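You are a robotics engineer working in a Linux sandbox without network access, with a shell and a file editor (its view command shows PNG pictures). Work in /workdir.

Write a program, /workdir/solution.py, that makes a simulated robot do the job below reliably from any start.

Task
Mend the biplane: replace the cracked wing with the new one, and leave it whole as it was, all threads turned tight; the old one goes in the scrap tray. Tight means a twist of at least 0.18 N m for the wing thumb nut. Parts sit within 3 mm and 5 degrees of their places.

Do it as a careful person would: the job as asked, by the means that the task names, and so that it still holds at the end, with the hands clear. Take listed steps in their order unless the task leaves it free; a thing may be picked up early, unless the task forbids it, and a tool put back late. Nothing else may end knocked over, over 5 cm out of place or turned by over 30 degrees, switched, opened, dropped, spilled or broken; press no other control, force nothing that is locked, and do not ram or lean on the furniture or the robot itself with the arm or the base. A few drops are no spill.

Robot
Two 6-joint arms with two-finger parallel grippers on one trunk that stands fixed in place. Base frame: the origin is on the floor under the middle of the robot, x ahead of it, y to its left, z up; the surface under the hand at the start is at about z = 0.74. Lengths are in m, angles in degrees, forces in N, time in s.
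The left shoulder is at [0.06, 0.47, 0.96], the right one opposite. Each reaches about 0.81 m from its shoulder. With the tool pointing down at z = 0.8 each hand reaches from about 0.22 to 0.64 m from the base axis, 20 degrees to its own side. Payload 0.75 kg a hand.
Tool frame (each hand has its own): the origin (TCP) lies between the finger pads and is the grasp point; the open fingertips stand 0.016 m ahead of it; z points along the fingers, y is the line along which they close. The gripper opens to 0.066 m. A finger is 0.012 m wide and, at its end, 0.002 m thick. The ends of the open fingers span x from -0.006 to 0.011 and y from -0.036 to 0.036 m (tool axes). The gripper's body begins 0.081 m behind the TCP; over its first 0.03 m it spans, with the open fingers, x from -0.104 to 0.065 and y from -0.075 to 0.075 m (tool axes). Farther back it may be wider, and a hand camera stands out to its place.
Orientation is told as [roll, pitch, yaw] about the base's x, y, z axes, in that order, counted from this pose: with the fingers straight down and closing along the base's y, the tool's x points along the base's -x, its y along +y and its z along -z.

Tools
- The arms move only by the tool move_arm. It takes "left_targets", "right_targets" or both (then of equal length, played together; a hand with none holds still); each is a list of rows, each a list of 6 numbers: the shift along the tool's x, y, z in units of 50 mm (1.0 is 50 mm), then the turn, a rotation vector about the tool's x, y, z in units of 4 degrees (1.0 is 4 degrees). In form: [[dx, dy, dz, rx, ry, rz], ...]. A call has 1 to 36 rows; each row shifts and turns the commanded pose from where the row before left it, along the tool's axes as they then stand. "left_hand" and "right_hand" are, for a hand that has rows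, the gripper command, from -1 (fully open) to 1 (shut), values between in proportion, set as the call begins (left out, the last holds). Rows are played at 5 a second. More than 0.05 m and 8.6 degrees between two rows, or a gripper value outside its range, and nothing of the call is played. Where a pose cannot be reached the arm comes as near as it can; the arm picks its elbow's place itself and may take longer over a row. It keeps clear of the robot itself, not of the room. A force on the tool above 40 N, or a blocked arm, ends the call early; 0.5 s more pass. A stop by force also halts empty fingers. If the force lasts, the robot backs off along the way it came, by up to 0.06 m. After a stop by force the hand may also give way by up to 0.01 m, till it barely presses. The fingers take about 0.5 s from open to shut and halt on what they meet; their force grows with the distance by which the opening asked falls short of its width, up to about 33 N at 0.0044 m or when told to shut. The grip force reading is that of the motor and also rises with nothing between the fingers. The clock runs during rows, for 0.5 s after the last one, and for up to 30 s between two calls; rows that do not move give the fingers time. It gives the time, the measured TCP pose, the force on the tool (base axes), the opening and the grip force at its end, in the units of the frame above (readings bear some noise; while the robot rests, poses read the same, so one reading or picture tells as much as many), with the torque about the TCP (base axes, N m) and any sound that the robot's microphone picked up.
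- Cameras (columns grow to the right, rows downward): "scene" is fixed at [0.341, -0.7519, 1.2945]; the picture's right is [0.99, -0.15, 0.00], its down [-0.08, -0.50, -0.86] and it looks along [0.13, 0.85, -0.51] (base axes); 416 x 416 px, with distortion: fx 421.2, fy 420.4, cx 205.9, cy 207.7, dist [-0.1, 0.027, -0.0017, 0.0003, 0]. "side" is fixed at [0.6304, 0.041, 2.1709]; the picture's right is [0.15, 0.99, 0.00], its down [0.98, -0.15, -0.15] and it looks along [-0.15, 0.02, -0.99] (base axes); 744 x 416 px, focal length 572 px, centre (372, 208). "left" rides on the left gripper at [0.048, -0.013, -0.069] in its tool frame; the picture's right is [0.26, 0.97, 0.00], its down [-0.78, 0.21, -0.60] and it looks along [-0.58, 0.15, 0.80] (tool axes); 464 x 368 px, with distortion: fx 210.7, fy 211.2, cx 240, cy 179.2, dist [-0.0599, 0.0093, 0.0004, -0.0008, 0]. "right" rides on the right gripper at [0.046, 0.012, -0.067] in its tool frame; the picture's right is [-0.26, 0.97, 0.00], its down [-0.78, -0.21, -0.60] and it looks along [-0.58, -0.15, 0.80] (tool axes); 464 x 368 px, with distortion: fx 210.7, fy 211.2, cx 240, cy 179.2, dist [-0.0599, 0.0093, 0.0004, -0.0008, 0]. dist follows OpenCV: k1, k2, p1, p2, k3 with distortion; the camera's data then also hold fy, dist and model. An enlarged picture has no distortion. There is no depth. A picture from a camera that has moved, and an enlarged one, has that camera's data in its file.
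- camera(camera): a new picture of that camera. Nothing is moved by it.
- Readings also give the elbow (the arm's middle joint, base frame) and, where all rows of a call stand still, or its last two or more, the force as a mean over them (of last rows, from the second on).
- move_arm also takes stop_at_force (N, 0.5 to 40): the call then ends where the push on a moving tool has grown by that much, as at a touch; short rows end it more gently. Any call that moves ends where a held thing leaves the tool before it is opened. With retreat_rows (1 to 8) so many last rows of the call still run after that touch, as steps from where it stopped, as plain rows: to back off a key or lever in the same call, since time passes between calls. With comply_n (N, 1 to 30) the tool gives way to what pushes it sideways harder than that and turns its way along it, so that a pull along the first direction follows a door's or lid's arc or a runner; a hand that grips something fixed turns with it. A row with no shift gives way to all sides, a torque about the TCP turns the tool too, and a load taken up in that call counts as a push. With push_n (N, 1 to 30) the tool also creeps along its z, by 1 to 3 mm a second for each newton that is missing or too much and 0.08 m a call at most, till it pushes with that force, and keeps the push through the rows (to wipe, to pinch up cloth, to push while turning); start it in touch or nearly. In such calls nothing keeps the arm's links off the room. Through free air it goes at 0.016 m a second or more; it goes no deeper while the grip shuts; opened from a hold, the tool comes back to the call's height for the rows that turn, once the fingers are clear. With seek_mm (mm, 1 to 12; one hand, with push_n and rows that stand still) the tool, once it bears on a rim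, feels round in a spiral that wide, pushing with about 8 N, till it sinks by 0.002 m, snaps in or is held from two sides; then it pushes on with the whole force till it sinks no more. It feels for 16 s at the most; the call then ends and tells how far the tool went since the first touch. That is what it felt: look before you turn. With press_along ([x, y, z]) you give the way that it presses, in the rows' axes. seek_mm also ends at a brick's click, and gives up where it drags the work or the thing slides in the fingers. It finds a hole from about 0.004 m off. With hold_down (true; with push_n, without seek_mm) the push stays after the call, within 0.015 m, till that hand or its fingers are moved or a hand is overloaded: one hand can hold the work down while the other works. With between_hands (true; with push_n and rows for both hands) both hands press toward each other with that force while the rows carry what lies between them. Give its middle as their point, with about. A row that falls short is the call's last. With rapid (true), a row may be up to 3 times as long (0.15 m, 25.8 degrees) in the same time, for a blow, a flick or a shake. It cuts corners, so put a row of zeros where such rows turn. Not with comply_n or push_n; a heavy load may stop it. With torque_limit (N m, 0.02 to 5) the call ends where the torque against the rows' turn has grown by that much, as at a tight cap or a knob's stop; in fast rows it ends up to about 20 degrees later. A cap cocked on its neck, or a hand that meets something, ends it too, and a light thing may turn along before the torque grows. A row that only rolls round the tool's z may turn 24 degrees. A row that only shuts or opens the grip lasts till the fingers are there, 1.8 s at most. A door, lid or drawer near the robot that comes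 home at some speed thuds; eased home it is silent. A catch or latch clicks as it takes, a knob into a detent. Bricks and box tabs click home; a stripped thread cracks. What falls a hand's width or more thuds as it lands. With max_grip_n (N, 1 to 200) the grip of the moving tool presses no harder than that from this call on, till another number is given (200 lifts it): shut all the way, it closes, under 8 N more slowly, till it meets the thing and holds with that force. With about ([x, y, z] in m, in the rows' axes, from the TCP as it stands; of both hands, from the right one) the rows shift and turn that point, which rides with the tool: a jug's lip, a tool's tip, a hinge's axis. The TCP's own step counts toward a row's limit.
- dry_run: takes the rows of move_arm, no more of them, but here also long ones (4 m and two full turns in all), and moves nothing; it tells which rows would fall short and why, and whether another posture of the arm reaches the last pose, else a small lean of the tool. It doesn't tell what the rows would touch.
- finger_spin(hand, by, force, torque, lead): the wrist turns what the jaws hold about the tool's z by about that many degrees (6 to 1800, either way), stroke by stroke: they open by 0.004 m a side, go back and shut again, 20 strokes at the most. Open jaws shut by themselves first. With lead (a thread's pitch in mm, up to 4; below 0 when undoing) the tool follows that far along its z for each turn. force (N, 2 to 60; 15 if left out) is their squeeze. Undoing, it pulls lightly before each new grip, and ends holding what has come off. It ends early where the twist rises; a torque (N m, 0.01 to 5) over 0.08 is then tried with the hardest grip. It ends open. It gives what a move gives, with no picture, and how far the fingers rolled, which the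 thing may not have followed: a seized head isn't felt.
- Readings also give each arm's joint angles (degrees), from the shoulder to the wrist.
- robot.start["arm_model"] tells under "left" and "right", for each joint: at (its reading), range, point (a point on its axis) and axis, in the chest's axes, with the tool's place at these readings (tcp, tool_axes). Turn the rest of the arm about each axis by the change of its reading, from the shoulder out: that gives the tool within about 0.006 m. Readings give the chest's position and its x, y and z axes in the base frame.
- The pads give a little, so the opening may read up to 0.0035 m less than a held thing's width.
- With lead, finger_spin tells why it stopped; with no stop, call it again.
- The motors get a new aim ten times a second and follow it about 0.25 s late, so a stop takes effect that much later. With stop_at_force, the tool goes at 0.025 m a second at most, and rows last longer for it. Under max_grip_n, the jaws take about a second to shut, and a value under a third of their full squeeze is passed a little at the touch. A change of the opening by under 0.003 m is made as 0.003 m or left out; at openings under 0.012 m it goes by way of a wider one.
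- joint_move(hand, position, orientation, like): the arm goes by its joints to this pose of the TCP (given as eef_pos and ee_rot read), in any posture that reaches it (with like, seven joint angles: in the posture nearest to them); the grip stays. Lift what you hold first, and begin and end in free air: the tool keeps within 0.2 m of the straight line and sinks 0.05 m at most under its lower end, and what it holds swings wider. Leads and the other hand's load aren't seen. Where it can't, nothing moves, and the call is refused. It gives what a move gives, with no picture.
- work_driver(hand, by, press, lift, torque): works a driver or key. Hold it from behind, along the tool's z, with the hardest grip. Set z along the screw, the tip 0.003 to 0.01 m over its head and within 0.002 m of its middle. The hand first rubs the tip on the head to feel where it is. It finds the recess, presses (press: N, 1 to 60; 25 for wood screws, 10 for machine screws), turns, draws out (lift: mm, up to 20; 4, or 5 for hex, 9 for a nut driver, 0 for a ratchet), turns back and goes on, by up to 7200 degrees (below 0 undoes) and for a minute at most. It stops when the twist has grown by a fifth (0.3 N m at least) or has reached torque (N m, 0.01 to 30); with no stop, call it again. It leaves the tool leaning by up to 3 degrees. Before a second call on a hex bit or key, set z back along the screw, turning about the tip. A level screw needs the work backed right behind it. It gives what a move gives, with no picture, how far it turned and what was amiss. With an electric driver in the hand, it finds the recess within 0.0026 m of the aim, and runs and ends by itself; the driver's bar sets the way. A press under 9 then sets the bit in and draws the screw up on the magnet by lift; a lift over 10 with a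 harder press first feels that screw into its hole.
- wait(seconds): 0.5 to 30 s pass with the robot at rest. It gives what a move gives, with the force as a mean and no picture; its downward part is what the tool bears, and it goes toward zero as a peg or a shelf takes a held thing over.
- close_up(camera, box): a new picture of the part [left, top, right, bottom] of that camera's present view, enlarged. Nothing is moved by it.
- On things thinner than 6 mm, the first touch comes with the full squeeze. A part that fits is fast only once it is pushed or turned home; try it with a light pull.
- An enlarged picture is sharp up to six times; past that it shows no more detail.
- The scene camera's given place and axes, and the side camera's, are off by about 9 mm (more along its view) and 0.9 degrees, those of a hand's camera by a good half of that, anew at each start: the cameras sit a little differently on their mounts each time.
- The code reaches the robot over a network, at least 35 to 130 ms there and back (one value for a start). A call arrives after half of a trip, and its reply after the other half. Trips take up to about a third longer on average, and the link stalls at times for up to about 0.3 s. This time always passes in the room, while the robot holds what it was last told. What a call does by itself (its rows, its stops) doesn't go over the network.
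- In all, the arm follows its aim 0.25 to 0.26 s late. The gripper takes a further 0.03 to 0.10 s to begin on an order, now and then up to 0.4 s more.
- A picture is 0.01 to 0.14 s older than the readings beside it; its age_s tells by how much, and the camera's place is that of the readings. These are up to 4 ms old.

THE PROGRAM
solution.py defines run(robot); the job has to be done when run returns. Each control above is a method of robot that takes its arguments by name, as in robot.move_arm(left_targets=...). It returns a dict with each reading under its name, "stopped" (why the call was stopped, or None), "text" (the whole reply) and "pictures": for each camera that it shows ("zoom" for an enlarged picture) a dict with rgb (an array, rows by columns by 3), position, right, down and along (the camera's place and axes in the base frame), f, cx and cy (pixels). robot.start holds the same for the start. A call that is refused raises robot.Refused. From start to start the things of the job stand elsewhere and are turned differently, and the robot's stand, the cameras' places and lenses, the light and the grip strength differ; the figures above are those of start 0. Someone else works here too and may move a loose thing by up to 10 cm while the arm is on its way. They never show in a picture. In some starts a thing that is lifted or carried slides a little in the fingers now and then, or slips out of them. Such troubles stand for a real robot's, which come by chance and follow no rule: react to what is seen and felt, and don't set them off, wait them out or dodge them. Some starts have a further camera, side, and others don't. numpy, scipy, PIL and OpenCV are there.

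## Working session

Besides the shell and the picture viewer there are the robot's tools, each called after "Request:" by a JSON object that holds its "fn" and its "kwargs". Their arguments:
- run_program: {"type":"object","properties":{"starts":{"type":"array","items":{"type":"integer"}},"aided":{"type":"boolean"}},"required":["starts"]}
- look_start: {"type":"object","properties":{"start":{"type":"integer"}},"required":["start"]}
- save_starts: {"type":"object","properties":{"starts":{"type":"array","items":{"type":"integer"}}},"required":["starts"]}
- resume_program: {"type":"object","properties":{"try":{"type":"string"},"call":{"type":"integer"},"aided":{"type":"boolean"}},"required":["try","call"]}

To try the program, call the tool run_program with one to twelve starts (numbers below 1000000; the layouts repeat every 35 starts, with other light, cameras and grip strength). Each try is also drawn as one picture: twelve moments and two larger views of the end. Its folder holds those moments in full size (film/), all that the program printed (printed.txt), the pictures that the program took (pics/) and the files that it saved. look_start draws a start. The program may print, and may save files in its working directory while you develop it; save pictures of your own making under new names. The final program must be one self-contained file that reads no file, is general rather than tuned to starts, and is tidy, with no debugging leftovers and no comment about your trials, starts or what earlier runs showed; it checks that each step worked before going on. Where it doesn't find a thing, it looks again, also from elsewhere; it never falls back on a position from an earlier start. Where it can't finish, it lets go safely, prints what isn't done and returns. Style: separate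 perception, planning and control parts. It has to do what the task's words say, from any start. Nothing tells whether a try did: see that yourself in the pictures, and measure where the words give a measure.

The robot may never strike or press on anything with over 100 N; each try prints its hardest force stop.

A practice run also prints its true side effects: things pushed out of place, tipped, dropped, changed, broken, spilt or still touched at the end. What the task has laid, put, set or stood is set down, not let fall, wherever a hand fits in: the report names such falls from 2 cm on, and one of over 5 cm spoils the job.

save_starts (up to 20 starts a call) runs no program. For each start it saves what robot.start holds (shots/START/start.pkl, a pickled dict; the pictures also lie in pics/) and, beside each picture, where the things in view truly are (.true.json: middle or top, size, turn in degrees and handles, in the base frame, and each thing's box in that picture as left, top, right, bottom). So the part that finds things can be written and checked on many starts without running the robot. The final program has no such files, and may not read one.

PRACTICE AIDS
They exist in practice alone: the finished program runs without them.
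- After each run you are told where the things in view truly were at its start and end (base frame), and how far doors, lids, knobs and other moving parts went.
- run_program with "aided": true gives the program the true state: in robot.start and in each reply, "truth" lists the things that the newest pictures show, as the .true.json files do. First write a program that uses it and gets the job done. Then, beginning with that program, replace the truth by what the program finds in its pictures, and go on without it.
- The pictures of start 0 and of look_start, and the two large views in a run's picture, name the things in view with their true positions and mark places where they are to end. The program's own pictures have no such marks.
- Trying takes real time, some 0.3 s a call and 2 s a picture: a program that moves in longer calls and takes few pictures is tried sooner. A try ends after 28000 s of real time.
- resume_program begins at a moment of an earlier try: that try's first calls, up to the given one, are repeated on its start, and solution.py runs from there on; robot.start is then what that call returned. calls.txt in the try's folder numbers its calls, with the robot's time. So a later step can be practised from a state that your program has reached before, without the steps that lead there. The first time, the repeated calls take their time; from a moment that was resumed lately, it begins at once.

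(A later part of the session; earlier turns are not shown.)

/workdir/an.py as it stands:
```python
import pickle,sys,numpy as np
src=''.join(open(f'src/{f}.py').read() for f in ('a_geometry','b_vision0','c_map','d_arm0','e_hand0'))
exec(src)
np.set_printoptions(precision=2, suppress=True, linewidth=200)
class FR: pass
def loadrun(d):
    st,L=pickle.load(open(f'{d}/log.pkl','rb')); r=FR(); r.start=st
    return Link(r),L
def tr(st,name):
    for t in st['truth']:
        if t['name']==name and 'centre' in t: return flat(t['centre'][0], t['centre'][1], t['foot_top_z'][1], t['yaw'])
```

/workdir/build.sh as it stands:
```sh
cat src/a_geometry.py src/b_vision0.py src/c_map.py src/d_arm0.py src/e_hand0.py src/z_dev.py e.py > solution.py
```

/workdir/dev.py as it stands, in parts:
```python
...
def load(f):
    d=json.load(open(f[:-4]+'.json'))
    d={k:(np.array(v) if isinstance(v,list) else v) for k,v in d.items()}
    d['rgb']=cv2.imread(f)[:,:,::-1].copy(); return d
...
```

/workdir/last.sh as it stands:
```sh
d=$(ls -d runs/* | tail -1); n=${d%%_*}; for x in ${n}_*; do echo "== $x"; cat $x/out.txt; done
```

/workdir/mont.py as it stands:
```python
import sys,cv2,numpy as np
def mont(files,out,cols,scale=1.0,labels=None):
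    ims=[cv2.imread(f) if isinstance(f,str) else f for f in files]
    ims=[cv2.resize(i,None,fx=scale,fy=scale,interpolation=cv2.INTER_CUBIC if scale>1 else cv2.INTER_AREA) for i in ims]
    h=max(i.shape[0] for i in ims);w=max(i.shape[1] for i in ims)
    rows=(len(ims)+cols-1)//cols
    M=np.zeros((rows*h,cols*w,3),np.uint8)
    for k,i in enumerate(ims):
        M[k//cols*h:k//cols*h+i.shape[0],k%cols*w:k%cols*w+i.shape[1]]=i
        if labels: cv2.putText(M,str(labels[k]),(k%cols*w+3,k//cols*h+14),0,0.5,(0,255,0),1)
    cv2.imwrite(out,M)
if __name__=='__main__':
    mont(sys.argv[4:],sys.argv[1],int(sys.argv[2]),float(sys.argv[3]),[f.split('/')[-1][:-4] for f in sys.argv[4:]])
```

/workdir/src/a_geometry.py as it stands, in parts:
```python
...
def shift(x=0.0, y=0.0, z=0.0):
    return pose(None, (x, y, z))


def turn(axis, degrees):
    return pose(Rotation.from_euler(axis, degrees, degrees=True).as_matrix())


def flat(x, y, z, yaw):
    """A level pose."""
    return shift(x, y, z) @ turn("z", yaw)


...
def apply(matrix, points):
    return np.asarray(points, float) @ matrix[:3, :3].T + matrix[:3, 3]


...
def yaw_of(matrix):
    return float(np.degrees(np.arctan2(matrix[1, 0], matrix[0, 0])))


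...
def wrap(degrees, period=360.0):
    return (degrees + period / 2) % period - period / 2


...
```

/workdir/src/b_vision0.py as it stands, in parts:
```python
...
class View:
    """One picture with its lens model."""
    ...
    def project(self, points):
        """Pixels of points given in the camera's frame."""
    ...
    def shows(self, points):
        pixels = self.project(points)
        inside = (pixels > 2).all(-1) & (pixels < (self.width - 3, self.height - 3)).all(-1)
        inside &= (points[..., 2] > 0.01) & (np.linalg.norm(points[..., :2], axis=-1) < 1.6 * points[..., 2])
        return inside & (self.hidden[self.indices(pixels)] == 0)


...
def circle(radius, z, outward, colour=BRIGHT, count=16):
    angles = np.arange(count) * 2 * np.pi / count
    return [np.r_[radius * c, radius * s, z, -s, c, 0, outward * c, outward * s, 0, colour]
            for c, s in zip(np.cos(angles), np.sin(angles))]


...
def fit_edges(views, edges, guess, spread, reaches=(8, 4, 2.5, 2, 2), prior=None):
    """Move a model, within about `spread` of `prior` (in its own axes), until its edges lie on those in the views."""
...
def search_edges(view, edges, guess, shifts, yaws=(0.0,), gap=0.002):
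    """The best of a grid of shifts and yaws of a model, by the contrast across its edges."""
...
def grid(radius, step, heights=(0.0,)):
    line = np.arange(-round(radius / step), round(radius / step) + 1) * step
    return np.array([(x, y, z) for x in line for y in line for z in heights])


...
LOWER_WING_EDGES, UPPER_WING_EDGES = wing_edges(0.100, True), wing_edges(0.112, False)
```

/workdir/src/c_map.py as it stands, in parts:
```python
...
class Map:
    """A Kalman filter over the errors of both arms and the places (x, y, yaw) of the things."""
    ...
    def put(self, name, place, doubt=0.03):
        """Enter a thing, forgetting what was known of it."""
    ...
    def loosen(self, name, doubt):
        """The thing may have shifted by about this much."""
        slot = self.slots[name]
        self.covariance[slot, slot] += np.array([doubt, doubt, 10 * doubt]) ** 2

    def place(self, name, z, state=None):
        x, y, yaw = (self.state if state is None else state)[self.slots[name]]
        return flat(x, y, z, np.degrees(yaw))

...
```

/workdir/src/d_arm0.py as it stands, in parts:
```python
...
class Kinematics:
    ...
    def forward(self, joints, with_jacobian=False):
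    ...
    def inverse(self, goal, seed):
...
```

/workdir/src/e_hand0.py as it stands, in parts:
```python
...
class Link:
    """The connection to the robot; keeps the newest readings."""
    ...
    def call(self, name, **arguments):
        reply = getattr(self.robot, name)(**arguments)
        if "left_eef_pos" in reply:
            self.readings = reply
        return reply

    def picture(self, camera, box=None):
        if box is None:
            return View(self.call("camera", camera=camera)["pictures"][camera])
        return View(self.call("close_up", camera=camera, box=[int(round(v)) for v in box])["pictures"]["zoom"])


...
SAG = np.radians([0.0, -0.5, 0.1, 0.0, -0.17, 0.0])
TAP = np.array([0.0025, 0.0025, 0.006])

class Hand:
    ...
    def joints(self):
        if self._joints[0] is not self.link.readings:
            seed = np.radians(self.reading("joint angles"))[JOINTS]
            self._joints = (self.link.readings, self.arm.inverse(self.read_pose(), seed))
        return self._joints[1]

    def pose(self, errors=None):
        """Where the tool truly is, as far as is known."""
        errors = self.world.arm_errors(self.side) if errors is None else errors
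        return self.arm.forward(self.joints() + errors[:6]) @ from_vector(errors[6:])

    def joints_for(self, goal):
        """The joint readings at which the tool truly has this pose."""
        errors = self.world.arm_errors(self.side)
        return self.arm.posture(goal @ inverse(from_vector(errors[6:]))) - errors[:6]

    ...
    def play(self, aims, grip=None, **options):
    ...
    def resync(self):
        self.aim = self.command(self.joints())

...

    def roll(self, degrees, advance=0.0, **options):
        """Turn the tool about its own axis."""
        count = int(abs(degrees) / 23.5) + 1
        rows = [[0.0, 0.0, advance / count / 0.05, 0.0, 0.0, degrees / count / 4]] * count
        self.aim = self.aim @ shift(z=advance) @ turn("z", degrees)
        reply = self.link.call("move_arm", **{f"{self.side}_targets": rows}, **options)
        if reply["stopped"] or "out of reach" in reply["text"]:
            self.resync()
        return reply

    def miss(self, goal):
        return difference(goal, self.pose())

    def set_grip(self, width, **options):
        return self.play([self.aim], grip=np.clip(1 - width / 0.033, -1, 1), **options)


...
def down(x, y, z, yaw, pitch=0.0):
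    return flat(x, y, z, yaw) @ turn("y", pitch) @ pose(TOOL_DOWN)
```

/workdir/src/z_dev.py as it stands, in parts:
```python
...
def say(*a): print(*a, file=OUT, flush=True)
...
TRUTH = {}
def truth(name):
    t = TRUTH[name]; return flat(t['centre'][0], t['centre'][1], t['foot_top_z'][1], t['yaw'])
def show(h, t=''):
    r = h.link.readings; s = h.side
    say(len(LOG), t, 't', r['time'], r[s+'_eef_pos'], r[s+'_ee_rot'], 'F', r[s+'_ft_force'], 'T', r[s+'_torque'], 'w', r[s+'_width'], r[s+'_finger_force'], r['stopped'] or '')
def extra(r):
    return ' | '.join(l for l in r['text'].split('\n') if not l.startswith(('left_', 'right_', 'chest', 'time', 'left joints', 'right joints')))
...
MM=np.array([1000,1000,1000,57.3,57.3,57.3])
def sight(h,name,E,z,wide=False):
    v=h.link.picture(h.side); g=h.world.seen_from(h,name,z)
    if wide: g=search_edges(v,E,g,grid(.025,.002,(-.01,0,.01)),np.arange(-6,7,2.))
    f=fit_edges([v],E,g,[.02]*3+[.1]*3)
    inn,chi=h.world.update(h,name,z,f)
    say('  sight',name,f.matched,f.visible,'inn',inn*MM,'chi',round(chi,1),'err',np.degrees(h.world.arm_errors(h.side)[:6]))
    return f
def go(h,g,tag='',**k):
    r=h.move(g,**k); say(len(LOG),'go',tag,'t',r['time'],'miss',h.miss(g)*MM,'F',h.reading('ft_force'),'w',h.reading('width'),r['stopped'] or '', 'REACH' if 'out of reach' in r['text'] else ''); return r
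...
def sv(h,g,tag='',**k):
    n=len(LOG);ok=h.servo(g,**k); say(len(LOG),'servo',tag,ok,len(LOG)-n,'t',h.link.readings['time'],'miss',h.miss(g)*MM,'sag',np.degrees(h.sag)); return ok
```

```bash
cd /workdir && python3 - <<'E'
s=open('src/e_hand0.py').read()
s=s.replace("def roll(self, degrees, advance=0.0, **options):","def roll(self, degrees, advance=0.0, rate=23.5, **options):").replace("count = int(abs(degrees) / 23.5) + 1","count = int(abs(degrees) / rate) + 1")
open('src/e_hand0.py','w').write(s)
s=open('src/z_dev.py').read()
s=s.replace("    f=fit_edges([v],E,g,[.02]*3+[.1]*3)\n","""    f=fit_edges([v],E,g,[.02]*3+[.1]*3)
    if f.share<.55:
        g=search_edges(v,E,g,grid(.008,.002),np.arange(-90,90,3.));f=fit_edges([v],E,g,[.02]*3+[.1]*3);h.world.loosen(name,.05);say('  lost',f.share)
        if f.share<.55: return f
""")
open('src/z_dev.py','w').write(s)
E
cat > e.py <<'E'
def experiment(robot):
    link=Link(robot);W=Map();h=Hand(link,W,'left')
    U=truth('upper wing');W.put('plane',U)
    def at(x,y,z,yaw=0):
        P=W.place('plane',z); a=wrap(yaw_of(P),180)
        return flat(P[0,3],P[1,3],z,a)@down(x,y,0,yaw)
    def roll_at(z,q5):
        g=at(0,0,z); return g@turn('z',q5-np.degrees(h.joints_for(g)[5]))
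    look=lambda w=False:sight(h,'plane',UPPER_WING_EDGES,.846,w)
    def tt(): say('   truth',[(TRUTH[n]['centre'],TRUTH[n]['yaw'],TRUTH[n]['tilt']) for n in ('wing thumb nut','upper wing')])
    go(h,at(0,0,.97))
    go(h,at(0.0,0,.93));look(True)
    go(h,at(0.04,0,.92,-60));look()
    go(h,at(-0.0,0.03,.92,-60));look()
    go(h,roll_at(.89,160));look()
    go(h,roll_at(.864,160));look()
    link.picture('left',(190,110,310,206))
    for k in range(14):
        z=TRUTH['wing thumb nut']['foot_top_z'][0]+.018
        sv(h,roll_at(z,160),tolerance=.0008)
        r=h.set_grip(0);show(h,'shut')
        rest=320
        if k==0:
            for i in range(6):
                r=h.roll(-2,push_n=10,rate=1);show(h,'break');say(extra(r));rest-=2
            h.resync()
        r=h.roll(-rest,push_n=4) if k<3 else h.roll(-rest);show(h,'roll');say(h.miss(at(0,0,z))*MM,extra(r))
        if k<3:h.resync()
        if k>=5:
            link.picture('left');tt()
            p=h.pose();go(h,shift(z=.006)@p,'lift');link.picture('left');tt()
            if TRUTH['upper wing']['centre'][2]<.8225 and TRUTH['upper wing']['tilt']<1: 
                say('FREE?',k);break
            go(h,p)
        h.set_grip(.045);W.loosen('plane',.002);h.roll(320);look();tt()
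E
sh build.sh
```

```text
(no output)
```

Request:
{"fn": "run_program", "kwargs": {"starts": [0], "aided": true}}

```text
start 0: the program ran to its end; ended at 146 s after 110 calls; force stops 0; side effects: none; picture: runs/014_start0/film.png
truly, at the start (base frame, m): biplane fuselage middle [0.451, 0.126, 0.799], turned 140.0 degrees; new wing middle [0.472, 0.361, 0.757], turned -72.0 degrees; red cabin block middle [0.473, 0.152, 0.822], turned 140.0 degrees; upper wing middle [0.473, 0.152, 0.822], turned 140.0 degrees; wing thumb nut middle [0.473, 0.152, 0.852], turned 140.0 degrees; cracked wing middle [0.473, 0.152, 0.801], turned 140.0 degrees; scrap tray top [0.55, -0.2, 0.744], turned -90.0 degrees; scrap tray middle [0.55, -0.2, 0.751], turned -90.0 degrees
truly, at the end (base frame, m): biplane fuselage middle [0.508, 0.124, 0.799], turned 97.0 degrees; new wing middle [0.472, 0.361, 0.757], turned -72.0 degrees; red cabin block middle [0.542, 0.128, 0.822], turned 93.0 degrees; upper wing middle [0.542, 0.128, 0.822], turned 93.0 degrees; wing thumb nut middle [0.542, 0.128, 0.853], turned 45.0 degrees; cracked wing middle [0.542, 0.128, 0.801], turned 93.0 degrees; scrap tray top [0.55, -0.2, 0.744], turned -90.0 degrees; wing rest middle [0.472, 0.361, 0.747], turned -72.0 degrees; leaflet middle [0.776, 0.101, 0.873], turned -82.0 degrees; scrap tray middle [0.55, -0.2, 0.751], turned -90.0 degrees
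```

```bash
cd /workdir && sh last.sh
```

```text
== runs/014_start0
1 go  t 2.9 miss [-0.9   1.7   0.3  -0.27 -0.17  0.  ] F [-2.9, 1.4, -1.1] w 0.0661  
2 go  t 4.3 miss [ 0.2   0.8   1.7  -0.21 -0.09  0.  ] F [-3.5, 3.1, -2.6] w 0.0661  
  sight plane 144 158 inn [-4.28  6.96  0.51  0.35  2.84  1.43] chi 1.7 err [-0.02 -0.05  0.28 -0.35  2.33 -0.02]
4 go  t 7.7 miss [-0.82  0.23  2.62 -0.12 -0.03  0.  ] F [12.4, -9.4, 1.5] w 0.0661  
  sight plane 135 146 inn [-0.84  0.71 -0.19 -0.46  0.43  0.06] chi 1.0 err [-0.03  0.05  0.1  -0.33  2.57 -0.53]
6 go  t 9.2 miss [-1.   -1.39  0.69  0.02  0.15 -0.15] F [6.5, -4.8, -0.4] w 0.0661  
  sight plane 193 226 inn [-1.72 -0.74 -0.8   0.83 -0.21  0.02] chi 6.3 err [-0.04 -0.12  0.26 -0.95  2.3  -1.61]
8 go  t 13.1 miss [ 1.22 -1.04  1.06 -0.27 -0.16 -0.01] F [-1.7, 0.4, -1.3] w 0.0661  
  sight plane 137 158 inn [-0.99 -0.76  0.55 -1.01  0.49  0.01] chi 2.8 err [-0.07 -0.11  0.3  -0.87  2.54 -1.69]
10 go  t 14.4 miss [-0.79 -0.29 -2.61 -0.01  0.4  -0.04] F [1.0, -0.5, 0.6] w 0.0661  
  sight plane 129 160 inn [ 0.17  0.42 -0.32 -0.1   0.03  0.04] chi 1.7 err [-0.07 -0.16  0.37 -0.79  2.55 -1.72]
15 servo  True 3 t 17.7 miss [-0.39 -0.22 -0.85  0.07  0.21 -0.13] sag [-0.   -0.65  0.21  0.04 -0.25 -0.06]
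16 shut t 19.3 [0.4722, 0.1454, 0.8654] [1.5, 2.9, 161.0] F [7.5, -6.3, -0.2] T [0.29, 0.14, -0.01] w 0.0266 32.7 
17 break t 20.5 [0.4732, 0.1446, 0.8655] [1.7, 3.4, 161.8] F [-2.1, 1.2, 10.8] T [0.27, 0.3, -0.12] w 0.0266 32.5 

18 break t 21.6 [0.4741, 0.1429, 0.8657] [1.9, 3.7, 164.5] F [-2.1, 0.0, 7.6] T [0.46, 0.11, 0.02] w 0.0266 32.8 

19 break t 22.8 [0.4749, 0.1422, 0.8654] [2.2, 4.0, 165.8] F [-4.0, 1.7, 11.4] T [0.26, -0.1, -0.17] w 0.0266 32.5 

20 break t 23.9 [0.4748, 0.141, 0.865] [2.5, 4.0, 167.9] F [-1.0, -0.6, 15.0] T [0.34, 0.29, -0.08] w 0.0266 33.1 

21 break t 25.1 [0.4739, 0.1407, 0.8645] [2.7, 3.8, 170.2] F [-7.0, 3.6, 7.8] T [-0.17, -0.11, -0.11] w 0.0266 33.2 

22 break t 26.3 [0.4739, 0.1408, 0.8643] [2.8, 3.7, 171.7] F [-1.0, 0.0, 15.4] T [0.46, 0.12, -0.19] w 0.0266 31.8 

23 roll t 29.6 [0.4734, 0.1385, 0.8644] [-1.3, 4.7, 119.9] F [2.6, -3.6, 5.3] T [0.12, 0.3, 0.03] w 0.0266 33.1 
[  -2.12    6.49    0.34    2.56   -0.88 -158.29] 
  lost 0.29518072289156627
   truth [([0.514, 0.164, 0.853], 56.0, 0), ([0.514, 0.163, 0.822], 103.0, 0)]
40 servo  False 14 t 50.6 miss [ 0.04 -2.5   3.3  -0.39 -0.46 -0.74] sag [-0.   -0.65  0.21  0.04 -0.24 -0.06]
41 shut t 51.6 [0.4725, 0.1493, 0.861] [1.4, 2.0, 161.7] F [-0.9, 0.4, 2.8] T [0.09, 0.02, -0.05] w 0.0 24.4 
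42 roll t 54.9 [0.4732, 0.1463, 0.8352] [-0.1, 2.7, 121.1] F [2.0, -2.3, 7.3] T [0.13, 0.09, -0.03] w 0.0 24.4 
[  -1.72   -1.21   30.1    -0.56    0.15 -159.41] 
  lost 0.18115942028985507
   truth [([0.534, 0.132, 0.853], 42.0, 0), ([0.534, 0.132, 0.822], 92.0, 0)]
59 servo  False 14 t 76.8 miss [-0.67 -1.21  3.29 -0.13 -0.03 -0.43] sag [ 0.01 -1.17  0.2   0.04 -0.25 -0.23]
60 shut t 77.7 [0.4723, 0.1465, 0.862] [1.4, 2.5, 161.4] F [2.0, -2.3, -0.7] T [-0.04, 0.01, 0.03] w 0.0 25.6 
61 roll t 81.1 [0.4738, 0.1453, 0.8265] [-0.5, 2.9, 121.3] F [-4.4, 2.9, 2.2] T [0.03, 0.03, -0.01] w 0.0 25.0 
[  -2.33   -0.22   38.83    0.07    0.33 -159.62] 
  lost 0.1724137931034483
   truth [([0.542, 0.128, 0.853], 45.0, 0), ([0.542, 0.128, 0.822], 93.0, 0)]
78 servo  False 14 t 102.6 miss [ 0.52 -0.62  4.76 -0.19 -0.23 -0.13] sag [ 0.03 -1.34  0.04  0.04 -0.11 -0.23]
79 shut t 103.5 [0.4719, 0.1462, 0.8604] [1.3, 2.4, 161.0] F [5.7, -4.6, -0.8] T [0.06, 0.2, 0.01] w 0.0 25.5 
80 roll t 106.9 [0.4707, 0.1462, 0.8614] [-0.3, 2.5, 120.6] F [0.4, 0.8, -0.9] T [0.17, 0.15, -0.02] w 0.0 25.7 
[   0.65   -1.18    3.92   -0.52    0.57 -158.97] 
  lost 0.32867132867132864
   truth [([0.542, 0.128, 0.853], 45.0, 0), ([0.542, 0.128, 0.822], 93.0, 0)]
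97 servo  False 14 t 127.7 miss [ 0.5  -1.53  1.43 -0.41 -0.26 -0.05] sag [ 0.03 -1.34  0.04  0.04 -0.11 -0.23]
98 shut t 128.7 [0.4713, 0.1466, 0.8639] [1.3, 2.2, 161.0] F [-5.1, 3.5, -0.4] T [-0.17, -0.07, 0.01] w 0.0 24.6 
99 roll t 132.1 [0.4723, 0.146, 0.8627] [-0.6, 2.9, 120.7] F [5.6, -3.7, 1.1] T [0.11, 0.16, -0.03] w 0.0 24.0 
[  -0.95   -0.97    2.7     0.17    0.42 -159.08] 
  lost 0.36363636363636365
   truth [([0.542, 0.128, 0.853], 45.0, 0), ([0.542, 0.128, 0.822], 93.0, 0)]
105 servo  True 3 t 140.1 miss [-0.71 -0.13  1.38 -0.23  0.   -0.24] sag [ 0.03 -1.34  0.04  0.04 -0.11 -0.23]
106 shut t 141.1 [0.4725, 0.1453, 0.864] [1.4, 2.6, 161.2] F [-1.8, 1.0, 0.6] T [0.01, 0.13, -0.01] w 0.0 25.9 
107 roll t 144.5 [0.4732, 0.1452, 0.8632] [-0.8, 3.0, 121.1] F [2.7, -2.0, 2.5] T [0.11, 0.19, -0.03] w 0.0 25.5 
[  -1.86   -0.19    2.22    0.5     0.53 -159.49] 
   truth [([0.542, 0.128, 0.853], 45.0, 0), ([0.542, 0.128, 0.822], 93.0, 0)]
109 go lift t 145.7 miss [ 0.8  -1.61  5.73 -0.35 -0.19 -0.3 ] F [-3.0, 2.5, -2.0] w 0.0  
   truth [([0.542, 0.128, 0.853], 45.0, 0), ([0.542, 0.128, 0.822], 93.0, 0)]
FREE? 5
```

```bash
cd /workdir && cat > lg.py <<'E'
import pickle,sys,glob
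d=sys.argv[1]; a,b=int(sys.argv[2]),int(sys.argv[3]); s=sys.argv[4] if len(sys.argv)>4 else 'left'
st,L=pickle.load(open(glob.glob(f'runs/{d}*')[0]+'/log.pkl','rb'))
for n,name,k,r,rd in L[a-1:b]:
    kk={x:(len(v) if x.endswith('targets') else v) for x,v in k.items()}
    if name in('camera','close_up'): print(n,name,kk);continue
    print(n,name,kk,r['time'],r[s+'_eef_pos'],r[s+'_ee_rot'],'F',r[s+'_ft_force'],'T',r[s+'_torque'],r[s+'_width'],r['stopped'] or '',' | '.join(l for l in r['text'].split('\n') if not l.startswith(('left_', 'right_', 'chest', 'time', 'left joints', 'right joints'))))
E
python3 lg.py 014 22 30; ls runs/014_start0/pics | grep png | head -20; cd runs/014_start0/pics; python3 ../../../mont.py ../../../tmp/m.png 3 1 $(ls *zoom*.png *left.png | sort | sed -n 6,8p)
```

```text
22 move_arm {'left_targets': 3, 'push_n': 10} 26.3 [0.4739, 0.1408, 0.8643] [2.8, 3.7, 171.7] F [-1.0, 0.0, 15.4] T [0.46, 0.12, -0.19] 0.0266  
23 move_arm {'left_targets': 14, 'push_n': 4} 29.6 [0.4734, 0.1385, 0.8644] [-1.3, 4.7, 119.9] F [2.6, -3.6, 5.3] T [0.12, 0.3, 0.03] 0.0266  
24 move_arm {'left_targets': 1, 'left_hand': -0.36363636363636354} 30.6 [0.4742, 0.1399, 0.8625] [-1.2, 4.6, 120.5] F [-2.3, 1.1, 3.7] T [-0.14, -0.1, 0.0] 0.0448  
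25 move_arm {'left_targets': 14} 33.9 [0.4709, 0.1395, 0.8594] [2.1, 3.5, 161.2] F [-6.3, 2.9, 2.2] T [-0.1, -0.09, 0.08] 0.0445  
26 camera {'camera': 'left'}
27 move_arm {'left_targets': 3} 35.5 [0.4693, 0.1483, 0.859] [1.5, 1.6, 161.5] F [-2.6, 1.6, 1.1] T [-0.02, -0.07, 0.01] 0.0445  
28 move_arm {'left_targets': 3} 36.6 [0.4704, 0.1485, 0.8611] [1.3, 1.7, 161.7] F [-0.4, -2.8, 2.7] T [0.19, 0.2, 0.0] 0.0445  
29 move_arm {'left_targets': 3} 37.8 [0.4703, 0.1483, 0.8591] [1.5, 1.9, 161.6] F [3.9, -3.5, 3.4] T [0.11, 0.2, 0.07] 0.0445  
30 move_arm {'left_targets': 3} 39.0 [0.4702, 0.1497, 0.8602] [1.3, 1.6, 161.7] F [-2.2, 0.4, 2.2] T [0.13, 0.19, -0.01] 0.0445  
000_left.png
000_right.png
000_scene.png
000_side.png
003_left.png
006_left.png
008_left.png
011_left.png
013_left.png
014_zoom.png
031_left.png
054_left.png
077_left.png
100_left.png
123_left.png
130_left.png
132_left.png
```

View /workdir/tmp/m.png

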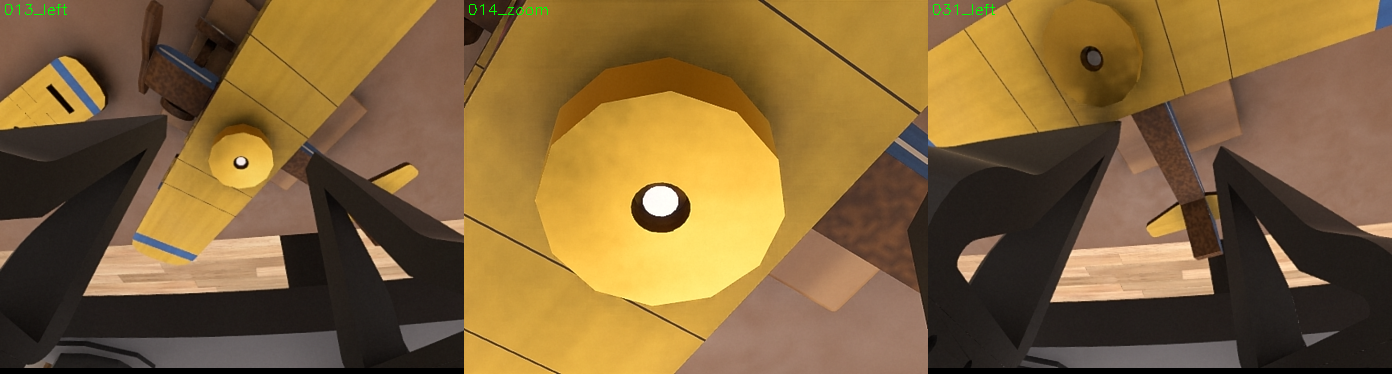

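```bash
cd /workdir && python3 - <<'E'
s=open('src/e_hand0.py').read()
s=s.replace('''    def roll(self''','''    def press(self, joints, force):
        """Lean straight down with about this force, from the posture of these joint angles."""
        _, jacobian = self.arm.forward(joints, True)
        lean = -jacobian[2] * force / JOINT_STIFFNESS * (0, 1, 1, 0, 0, 0)
        start = self.arm.inverse(self.aim, joints)
        return self.play([self.arm.forward(start + (joints + self.sag + lean - start) * t) for t in (1 / 3, 2 / 3, 1)])

    def roll(self''').replace("TAP = np.array","JOINT_STIFFNESS = 80.0\nTAP = np.array")
open('src/e_hand0.py','w').write(s)
E
cat > e.py <<'E'
def experiment(robot):
    link=Link(robot);W=Map();h=Hand(link,W,'left')
    U=truth('upper wing');W.put('plane',U)
    def at(x,y,z,yaw=0):
        P=W.place('plane',z); a=wrap(yaw_of(P),180)
        return flat(P[0,3],P[1,3],z,a)@down(x,y,0,yaw)
    def roll_at(z,q5):
        g=at(0,0,z); return g@turn('z',q5-np.degrees(h.joints_for(g)[5]))
    look=lambda w=False:sight(h,'plane',UPPER_WING_EDGES,.846,w)
    def tt(): say('   truth',[(TRUTH[n]['centre'],TRUTH[n]['yaw'],TRUTH[n]['tilt']) for n in ('wing thumb nut','upper wing')])
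    go(h,at(0,0,.97))
    go(h,at(0.0,0,.93));look(True)
    go(h,at(0.04,0,.92,-60));look()
    go(h,at(-0.0,0.03,.92,-60));look()
    go(h,roll_at(.89,160));look()
    go(h,roll_at(.866,160));look()
    for k in range(14):
        z=TRUTH['wing thumb nut']['foot_top_z'][0]+.0195
        if k: go(h,roll_at(z,160))
        sv(h,roll_at(z,160),tolerance=.0008)
        r=h.set_grip(0);show(h,'shut');q=h.joints()
        rest=320
        if k==0:
            for F in (2,4,6,8,10):
                h.press(q,F);r=link.call('wait',seconds=.6);show(h,f'press {F}');say(r['left_mean force'],np.degrees(h.joints()-q))
            for i in range(8):
                r=h.roll(-1.5,rate=1);show(h,'break');rest-=1.5;say(np.degrees(h.arm.inverse(h.aim,q)-h.joints()))
            link.picture('left');tt();q[5]=h.joints()[5]
        h.press(q,3)
        r=h.roll(-rest);show(h,'roll');say(h.miss(at(0,0,z))*MM,extra(r))
        h.press(h.joints(),0)
        if k>=7:
            link.picture('left');tt()
            p=h.pose();go(h,shift(z=.006)@p,'lift');link.picture('left');tt()
            if TRUTH['upper wing']['centre'][2]<.8225 and TRUTH['upper wing']['tilt']<1: 
                say('FREE?',k);break
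            go(h,p)
        h.set_grip(.045);W.loosen('plane',.002);show(h,'open');h.roll(320);f=look();tt()
        if f.share<.55: return
E
sh build.sh
```

```text
(no output)
```

Request:
{"fn": "run_program", "kwargs": {"starts": [0], "aided": true}}

```text
start 0: the program ran to its end; ended at 144 s after 107 calls; force stops 0; side effects: plane nut is still touched; picture: runs/015_start0/film.png
truly, at the start (base frame, m): biplane fuselage middle [0.451, 0.126, 0.799], turned 140.0 degrees; new wing middle [0.472, 0.361, 0.757], turned -72.0 degrees; red cabin block middle [0.473, 0.152, 0.822], turned 140.0 degrees; upper wing middle [0.473, 0.152, 0.822], turned 140.0 degrees; wing thumb nut middle [0.473, 0.152, 0.852], turned 140.0 degrees; cracked wing middle [0.473, 0.152, 0.801], turned 140.0 degrees; scrap tray top [0.55, -0.2, 0.744], turned -90.0 degrees; scrap tray middle [0.55, -0.2, 0.751], turned -90.0 degrees
truly, at the end (base frame, m): biplane fuselage middle [0.451, 0.128, 0.799], turned 141.0 degrees; new wing middle [0.472, 0.361, 0.757], turned -72.0 degrees; red cabin block middle [0.472, 0.154, 0.822], turned 140.0 degrees; upper wing middle [0.472, 0.154, 0.822], turned 140.0 degrees; wing thumb nut middle [0.471, 0.155, 0.863], turned 169.0 degrees; cracked wing middle [0.472, 0.154, 0.801], turned 140.0 degrees; scrap tray top [0.55, -0.2, 0.744], turned -90.0 degrees; leaflet middle [0.776, 0.101, 0.873], turned -82.0 degrees; scrap tray middle [0.55, -0.2, 0.751], turned -90.0 degrees
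```

```bash
cd /workdir && sh last.sh
```

```text
== runs/015_start0
1 go  t 2.9 miss [-0.4   2.3   0.9  -0.19 -0.23  0.2 ] F [-1.1, -0.2, -0.6] w 0.0661  
2 go  t 4.3 miss [-1.    1.    1.3  -0.09  0.21 -0.  ] F [5.3, -4.5, 0.7] w 0.0661  
  sight plane 151 157 inn [-4.42  6.97  0.54  0.46  2.85  1.42] chi 1.8 err [-0.02 -0.05  0.29 -0.44  2.34 -0.03]
4 go  t 7.7 miss [-1.17 -0.52  0.92 -0.24 -0.17 -0.21] F [2.0, -0.9, -1.3] w 0.0661  
  sight plane 133 147 inn [-0.9   0.68 -0.41 -0.8   0.37  0.09] chi 1.5 err [-0.02 -0.01  0.19 -0.16  2.6  -0.56]
6 go  t 9.2 miss [-1.19 -1.66  0.28 -0.01  0.19 -0.06] F [7.8, -5.9, 0.6] w 0.0661  
  sight plane 185 228 inn [-1.62 -0.75 -0.48  1.04 -0.19  0.  ] chi 5.1 err [-0.02 -0.2   0.4  -0.9   2.28 -1.54]
8 go  t 13.1 miss [ 0.52 -0.99  0.62 -0.12  0.07 -0.03] F [7.1, -5.7, 0.0] w 0.0661  
  sight plane 138 160 inn [-0.25 -0.44  0.93 -0.61  0.24 -0.  ] chi 1.8 err [-0.03 -0.15  0.42 -0.81  2.34 -1.6 ]
10 go  t 14.4 miss [-0.49 -0.76 -1.87 -0.06  0.22 -0.21] F [2.6, -2.1, -0.2] w 0.0661  
  sight plane 133 160 inn [-0.32 -0.04 -0.26 -0.23  0.13  0.1 ] chi 2.3 err [-0.02 -0.21  0.52 -0.82  2.34 -1.58]
12 servo  True 1 t 15.6 miss [-0.73 -0.19  0.67  0.03  0.12  0.14] sag [ 0.   -0.67  0.31  0.04 -0.32 -0.02]
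13 shut t 17.1 [0.4719, 0.145, 0.8656] [1.6, 2.6, 160.8] F [-0.8, -0.2, 0.3] T [0.03, -0.37, -0.01] w 0.0266 32.5 
15 press 2 t 19.4 [0.4719, 0.145, 0.8654] [1.6, 2.6, 160.8] F [0.1, -0.2, 4.9] T [-0.11, 0.15, 0.05] w 0.0266 32.3 
[0.62, -0.57, 5.02] [-0.    0.01  0.02  0.   -0.03 -0.  ]
17 press 4 t 21.7 [0.472, 0.145, 0.8652] [1.6, 2.6, 160.8] F [1.1, -1.0, 11.7] T [-0.1, 0.12, 0.0] w 0.0266 33.0 
[1.16, -1.08, 10.83] [-0.01  0.04  0.    0.   -0.04 -0.01]
19 press 6 t 24.0 [0.472, 0.1451, 0.8648] [1.6, 2.7, 160.8] F [1.2, -2.5, 18.4] T [0.03, 0.14, -0.01] w 0.0266 32.9 
[1.29, -1.26, 18.03] [-0.   -0.01  0.18 -0.03 -0.26  0.  ]
21 press 8 t 26.3 [0.4718, 0.145, 0.8633] [1.6, 2.6, 161.0] F [5.2, -3.9, 22.0] T [0.1, 0.26, 0.04] w 0.0266 33.4 
[4.6, -4.12, 21.09] [ 0.01  0.14  0.2  -0.01 -0.35  0.21]
23 press 10 t 28.6 [0.4716, 0.1452, 0.8613] [1.6, 2.5, 160.9] F [2.8, -2.2, 27.3] T [0.05, 0.14, 0.03] w 0.0266 32.8 
[3.1, -2.78, 27.04] [-0.01  0.3   0.33  0.03 -0.53  0.08]
24 break t 29.6 [0.4716, 0.1452, 0.8613] [1.6, 2.5, 161.0] F [2.9, -2.7, 26.7] T [0.01, 0.06, -0.13] w 0.0266 32.7 
[0.01 2.79 2.09 0.02 0.22 1.3 ]
25 break t 30.6 [0.4716, 0.1452, 0.8613] [1.6, 2.5, 162.6] F [8.4, -6.2, 28.5] T [0.13, 0.28, -0.16] w 0.0266 33.0 
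[-0.02  2.81  2.06  0.1   0.25  1.14]
26 break t 31.5 [0.4716, 0.1452, 0.8613] [1.7, 2.4, 163.7] F [2.2, -2.4, 27.7] T [-0.02, 0.09, -0.15] w 0.0266 33.0 
[0.   2.77 2.12 0.02 0.17 1.59]
27 break t 32.5 [0.4716, 0.1453, 0.8613] [1.7, 2.4, 165.2] F [2.6, -2.2, 28.3] T [0.01, 0.07, -0.17] w 0.0266 33.0 
[-0.02  2.8   2.08  0.11  0.21  1.55]
28 break t 33.4 [0.4716, 0.1453, 0.8613] [1.8, 2.3, 167.0] F [-1.1, 0.1, 27.3] T [-0.09, -0.06, -0.14] w 0.0266 32.8 
[0.   2.78 2.12 0.06 0.16 1.28]
29 break t 34.4 [0.4716, 0.1453, 0.8613] [1.9, 2.3, 168.7] F [-0.1, 0.9, 27.7] T [-0.16, -0.09, -0.13] w 0.0266 32.3 
[0.   2.82 2.03 0.05 0.26 1.09]
30 break t 35.3 [0.4715, 0.1453, 0.8613] [1.9, 2.2, 170.0] F [-0.6, 0.4, 26.4] T [-0.16, -0.1, -0.16] w 0.0266 32.6 
[-0.01  2.79  2.1   0.08  0.16  1.26]
31 break t 36.3 [0.4715, 0.1453, 0.8613] [1.9, 2.2, 171.5] F [0.0, 1.0, 27.3] T [-0.2, -0.1, -0.13] w 0.0266 32.9 
[-0.04  2.8   2.08  0.16  0.18  1.2 ]
   truth [([0.473, 0.152, 0.852], 150.0, 0), ([0.473, 0.152, 0.822], 140.0, 0)]
34 roll t 40.9 [0.4712, 0.1452, 0.8627] [-0.5, 2.7, 118.6] F [6.6, -5.1, 9.8] T [0.16, 0.36, -0.05] w 0.0266 33.2 
[   0.01   -0.      3.51    0.16    0.42 -156.97] 
36 open t 42.8 [0.471, 0.1453, 0.863] [-0.6, 2.6, 118.7] F [-2.9, 1.9, 0.0] T [0.14, 0.05, -0.02] w 0.0445 0.0 
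  sight plane 104 159 inn [-1.08 -0.23  0.28 -0.15 -0.2  -0.04] chi 0.6 err [-0.02 -0.21  0.52 -0.8   2.32 -1.59]
   truth [([0.473, 0.152, 0.853], 97.0, 0), ([0.473, 0.152, 0.822], 140.0, 0)]
39 go  t 47.5 miss [ 0.91  0.71  1.67 -0.23 -0.06  0.06] F [-1.8, 1.8, -2.2] w 0.0445  
40 servo  True 1 t 48.4 miss [ 0.32 -0.18  0.47 -0.23 -0.07  0.06] sag [ 0.   -0.67  0.31  0.04 -0.32 -0.07]
41 shut t 49.4 [0.4716, 0.1451, 0.867] [1.3, 2.2, 161.0] F [-5.2, 5.9, -0.5] T [-0.36, -0.12, 0.0] w 0.0266 32.9 
43 roll t 53.9 [0.4715, 0.1449, 0.8669] [-0.6, 2.5, 120.1] F [2.2, -1.6, 8.4] T [0.09, 0.06, -0.08] w 0.0266 33.2 
[   0.15    0.08    0.35    0.19    0.75 -158.47] 
45 open t 56.0 [0.4715, 0.1456, 0.8672] [-0.7, 2.3, 120.1] F [-0.8, 0.9, -2.4] T [-0.15, -0.11, 0.03] w 0.0445 0.0 
  sight plane 96 158 inn [-2.76 -0.34  0.52 -0.36 -0.69 -0.49] chi 1.6 err [-0.03 -0.21  0.53 -0.77  2.29 -1.6 ]
   truth [([0.473, 0.152, 0.854], 55.0, 0), ([0.473, 0.152, 0.822], 140.0, 0)]
48 go  t 60.7 miss [ 0.1  -0.06  0.73 -0.12  0.14  0.15] F [2.2, -1.5, -1.0] w 0.0445  
48 servo  True 0 t 60.7 miss [ 0.1  -0.06  0.73 -0.12  0.14  0.15] sag [ 0.   -0.67  0.31  0.04 -0.32 -0.07]
49 shut t 61.7 [0.4728, 0.1453, 0.8677] [1.5, 2.4, 160.7] F [5.3, -3.0, 0.9] T [0.23, 0.12, -0.01] w 0.0266 33.8 
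51 roll t 66.2 [0.4719, 0.1445, 0.8679] [-0.6, 2.8, 119.8] F [-0.2, -0.9, 7.5] T [0.2, 0.26, -0.06] w 0.0266 33.0 
[   0.33    0.17    0.43    0.49    0.34 -158.33] 
53 open t 68.3 [0.4722, 0.1448, 0.8681] [-0.8, 2.7, 119.8] F [0.7, 0.5, 0.6] T [0.0, 0.05, 0.05] w 0.0445 0.0 
  sight plane 93 159 inn [-0.82 -0.29  0.01 -0.04 -0.36 -0.13] chi 0.7 err [-0.03 -0.22  0.55 -0.76  2.27 -1.6 ]
   truth [([0.473, 0.152, 0.855], 14.0, 0), ([0.473, 0.152, 0.822], 140.0, 0)]
56 go  t 72.9 miss [-0.34  1.   -2.06  0.04  0.22  0.26] F [-0.4, -0.1, -0.9] w 0.0445  
58 servo  True 2 t 74.8 miss [-0.25 -0.61  0.1  -0.34  0.35  0.35] sag [ 0.   -0.67  0.31  0.04 -0.32 -0.07]
59 shut t 75.8 [0.4725, 0.1453, 0.8691] [1.2, 2.5, 160.4] F [4.3, -3.0, 0.1] T [0.02, -0.1, 0.03] w 0.0266 33.0 
61 roll t 80.4 [0.4713, 0.1445, 0.8696] [-0.9, 2.5, 119.6] F [-1.3, 1.0, 7.1] T [-0.03, 0.31, -0.06] w 0.0266 33.0 
[   1.04    0.28   -0.33    0.58    0.9  -158.13] 
63 open t 82.5 [0.4725, 0.1445, 0.8717] [-1.1, 2.5, 119.5] F [-2.9, 2.2, -1.2] T [-0.08, 0.05, -0.01] w 0.0448 0.1 
  sight plane 105 163 inn [ 7.23  0.31 -0.62 -1.37  1.89  1.64] chi 39.1 err [-0.02 -0.2   0.48 -0.84  2.49 -1.63]
   truth [([0.472, 0.154, 0.856], -27.0, 0), ([0.472, 0.153, 0.822], 140.0, 0)]
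66 go  t 87.2 miss [-0.67 -0.02  1.68 -0.06  0.    0.04] F [6.0, -4.7, -0.2] w 0.0448  
67 servo  True 1 t 88.1 miss [-0.47 -0.22  1.46 -0.09 -0.1   0.14] sag [ 0.   -0.67  0.34  0.04 -0.29 -0.06]
68 shut t 89.6 [0.4709, 0.1474, 0.8677] [1.5, 2.6, 162.8] F [2.4, -1.8, 0.4] T [0.23, 0.21, -0.02] w 0.027 33.3 
70 roll t 94.1 [0.4708, 0.1473, 0.8679] [-0.7, 3.1, 122.0] F [2.6, -2.2, 8.6] T [0.14, 0.13, 0.01] w 0.027 32.7 
[  -1.1    -0.21    1.3     0.58    0.49 -159.35] 
72 open t 96.2 [0.4709, 0.1467, 0.8684] [-0.8, 3.1, 121.7] F [4.9, -4.8, -0.8] T [0.18, 0.12, 0.01] w 0.0448 0.1 
  sight plane 96 159 inn [-3.54 -0.82  0.69 -0.29 -0.86 -0.79] chi 3.7 err [-0.02 -0.21  0.49 -0.82  2.45 -1.63]
   truth [([0.472, 0.154, 0.857], -68.0, 0), ([0.472, 0.153, 0.822], 140.0, 0)]
75 go  t 100.8 miss [ 0.96  0.28 -0.38 -0.1   0.03  0.31] F [-6.7, 4.8, -1.7] w 0.0448  
76 servo  True 1 t 101.8 miss [ 0.28 -0.41 -0.48 -0.1   0.03  0.3 ] sag [ 0.   -0.67  0.34  0.04 -0.29 -0.06]
77 shut t 102.8 [0.4709, 0.1472, 0.8708] [1.5, 2.6, 161.8] F [0.9, -1.0, 0.1] T [-0.21, 0.08, -0.02] w 0.027 33.0 
79 roll t 107.3 [0.4708, 0.147, 0.871] [-0.8, 2.9, 121.2] F [4.2, -3.1, 8.8] T [0.21, 0.28, -0.08] w 0.027 32.4 
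[   0.02   -0.15   -0.78    0.53    0.69 -158.96] 
81 open t 109.4 [0.4707, 0.148, 0.8714] [-0.9, 2.7, 121.2] F [-3.0, 3.5, -1.0] T [0.13, 0.01, -0.03] w 0.0448 0.1 
  sight plane 99 160 inn [-1.42 -0.45  0.5  -0.52 -0.42  0.01] chi 1.0 err [-0.02 -0.21  0.51 -0.8   2.44 -1.63]
   truth [([0.472, 0.154, 0.858], -109.0, 0), ([0.472, 0.154, 0.822], 140.0, 0)]
84 go  t 114.0 miss [ 0.68 -1.06 -0.78 -0.21 -0.02  0.17] F [-1.0, 1.0, -0.2] w 0.0448  
90 servo  True 6 t 119.8 miss [-0.35 -0.57 -1.49 -0.37  0.14  0.26] sag [ 0.   -0.67  0.34  0.04 -0.29 -0.06]
91 shut t 121.3 [0.4713, 0.1474, 0.8726] [1.1, 2.6, 162.1] F [6.4, -4.7, -0.6] T [0.01, 0.24, 0.05] w 0.027 33.1 
93 roll t 125.8 [0.4705, 0.1475, 0.8726] [-0.8, 2.6, 121.3] F [0.4, -0.5, 5.6] T [0.0, 0.12, -0.01] w 0.027 32.3 
[   0.49   -0.42   -1.41    0.25    0.97 -158.87] 
95 open t 127.9 [0.4701, 0.1474, 0.8731] [-0.8, 2.5, 121.3] F [3.4, -1.9, -0.5] T [0.15, 0.07, 0.0] w 0.0448 0.0 
  sight plane 103 160 inn [-0.46  0.07  0.12 -0.03 -0.07 -0.11] chi 0.1 err [-0.02 -0.21  0.51 -0.79  2.43 -1.63]
   truth [([0.473, 0.154, 0.858], -151.0, 0), ([0.472, 0.154, 0.822], 140.0, 0)]
98 go  t 132.7 miss [ 1.08 -0.17 -1.27 -0.13 -0.14  0.13] F [-6.2, 5.5, -2.6] w 0.0448  
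100 servo  True 2 t 134.9 miss [ 0.27 -0.48 -1.05 -0.17  0.07  0.23] sag [ 0.   -0.67  0.34  0.04 -0.29 -0.06]
101 shut t 136.3 [0.4713, 0.1475, 0.8734] [1.5, 2.5, 162.1] F [0.7, -1.2, -0.2] T [0.12, 0.1, -0.02] w 0.027 33.2 
103 roll t 141.0 [0.4707, 0.1476, 0.873] [-0.5, 2.7, 121.6] F [2.7, -3.1, 8.6] T [-0.02, 0.07, -0.02] w 0.027 33.0 
[   0.44   -0.71   -0.78    0.03    0.58 -159.23] 
   truth [([0.472, 0.155, 0.858], 169.0, 0), ([0.472, 0.154, 0.822], 140.0, 0)]
106 go lift t 143.5 miss [ 0.66 -0.72  1.36 -0.31 -0.07  0.08] F [1.1, -0.7, -1.4] w 0.027  
   truth [([0.471, 0.155, 0.863], 169.0, 1), ([0.472, 0.154, 0.822], 140.0, 0)]
FREE? 7
```

```bash
cd /workdir && cat > t10.py <<'E'
from an import *
from mont import mont
import json
def top(v,cam,z,xr,yr,res):
    xs=np.arange(xr[1],xr[0],-res);ys=np.arange(yr[1],yr[0],-res)
    Y,X=np.meshgrid(ys,xs);P=apply(inverse(cam),np.stack([X,Y,np.full_like(X,z)],-1))
    uv=v.project(P).astype(np.float32)
    im=cv2.remap(v.rgb,uv[...,0],uv[...,1],cv2.INTER_LINEAR)*v.shows(P)[...,None]
    return im[...,::-1].astype(np.uint8).copy()
if __name__=='__main__':
  ims=[]
  for s in range(35):
    st=pickle.load(open(f'shots/{s}/start.pkl','rb'));v=View(st['pictures']['side'])
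    im=top(v,v.given,.74,(.15,.95),(-.6,.85),.004)
    for sy in (.47,-.47): cv2.circle(im,(int((.85-sy)/.004),int((.95-.06)/.004)),int(.58/.004),(0,255,0))
    ims.append(im)
  mont(ims,'tmp/m.png',5,1,list(range(35)))
E
python3 t10.py
```

```text
(no output)
```

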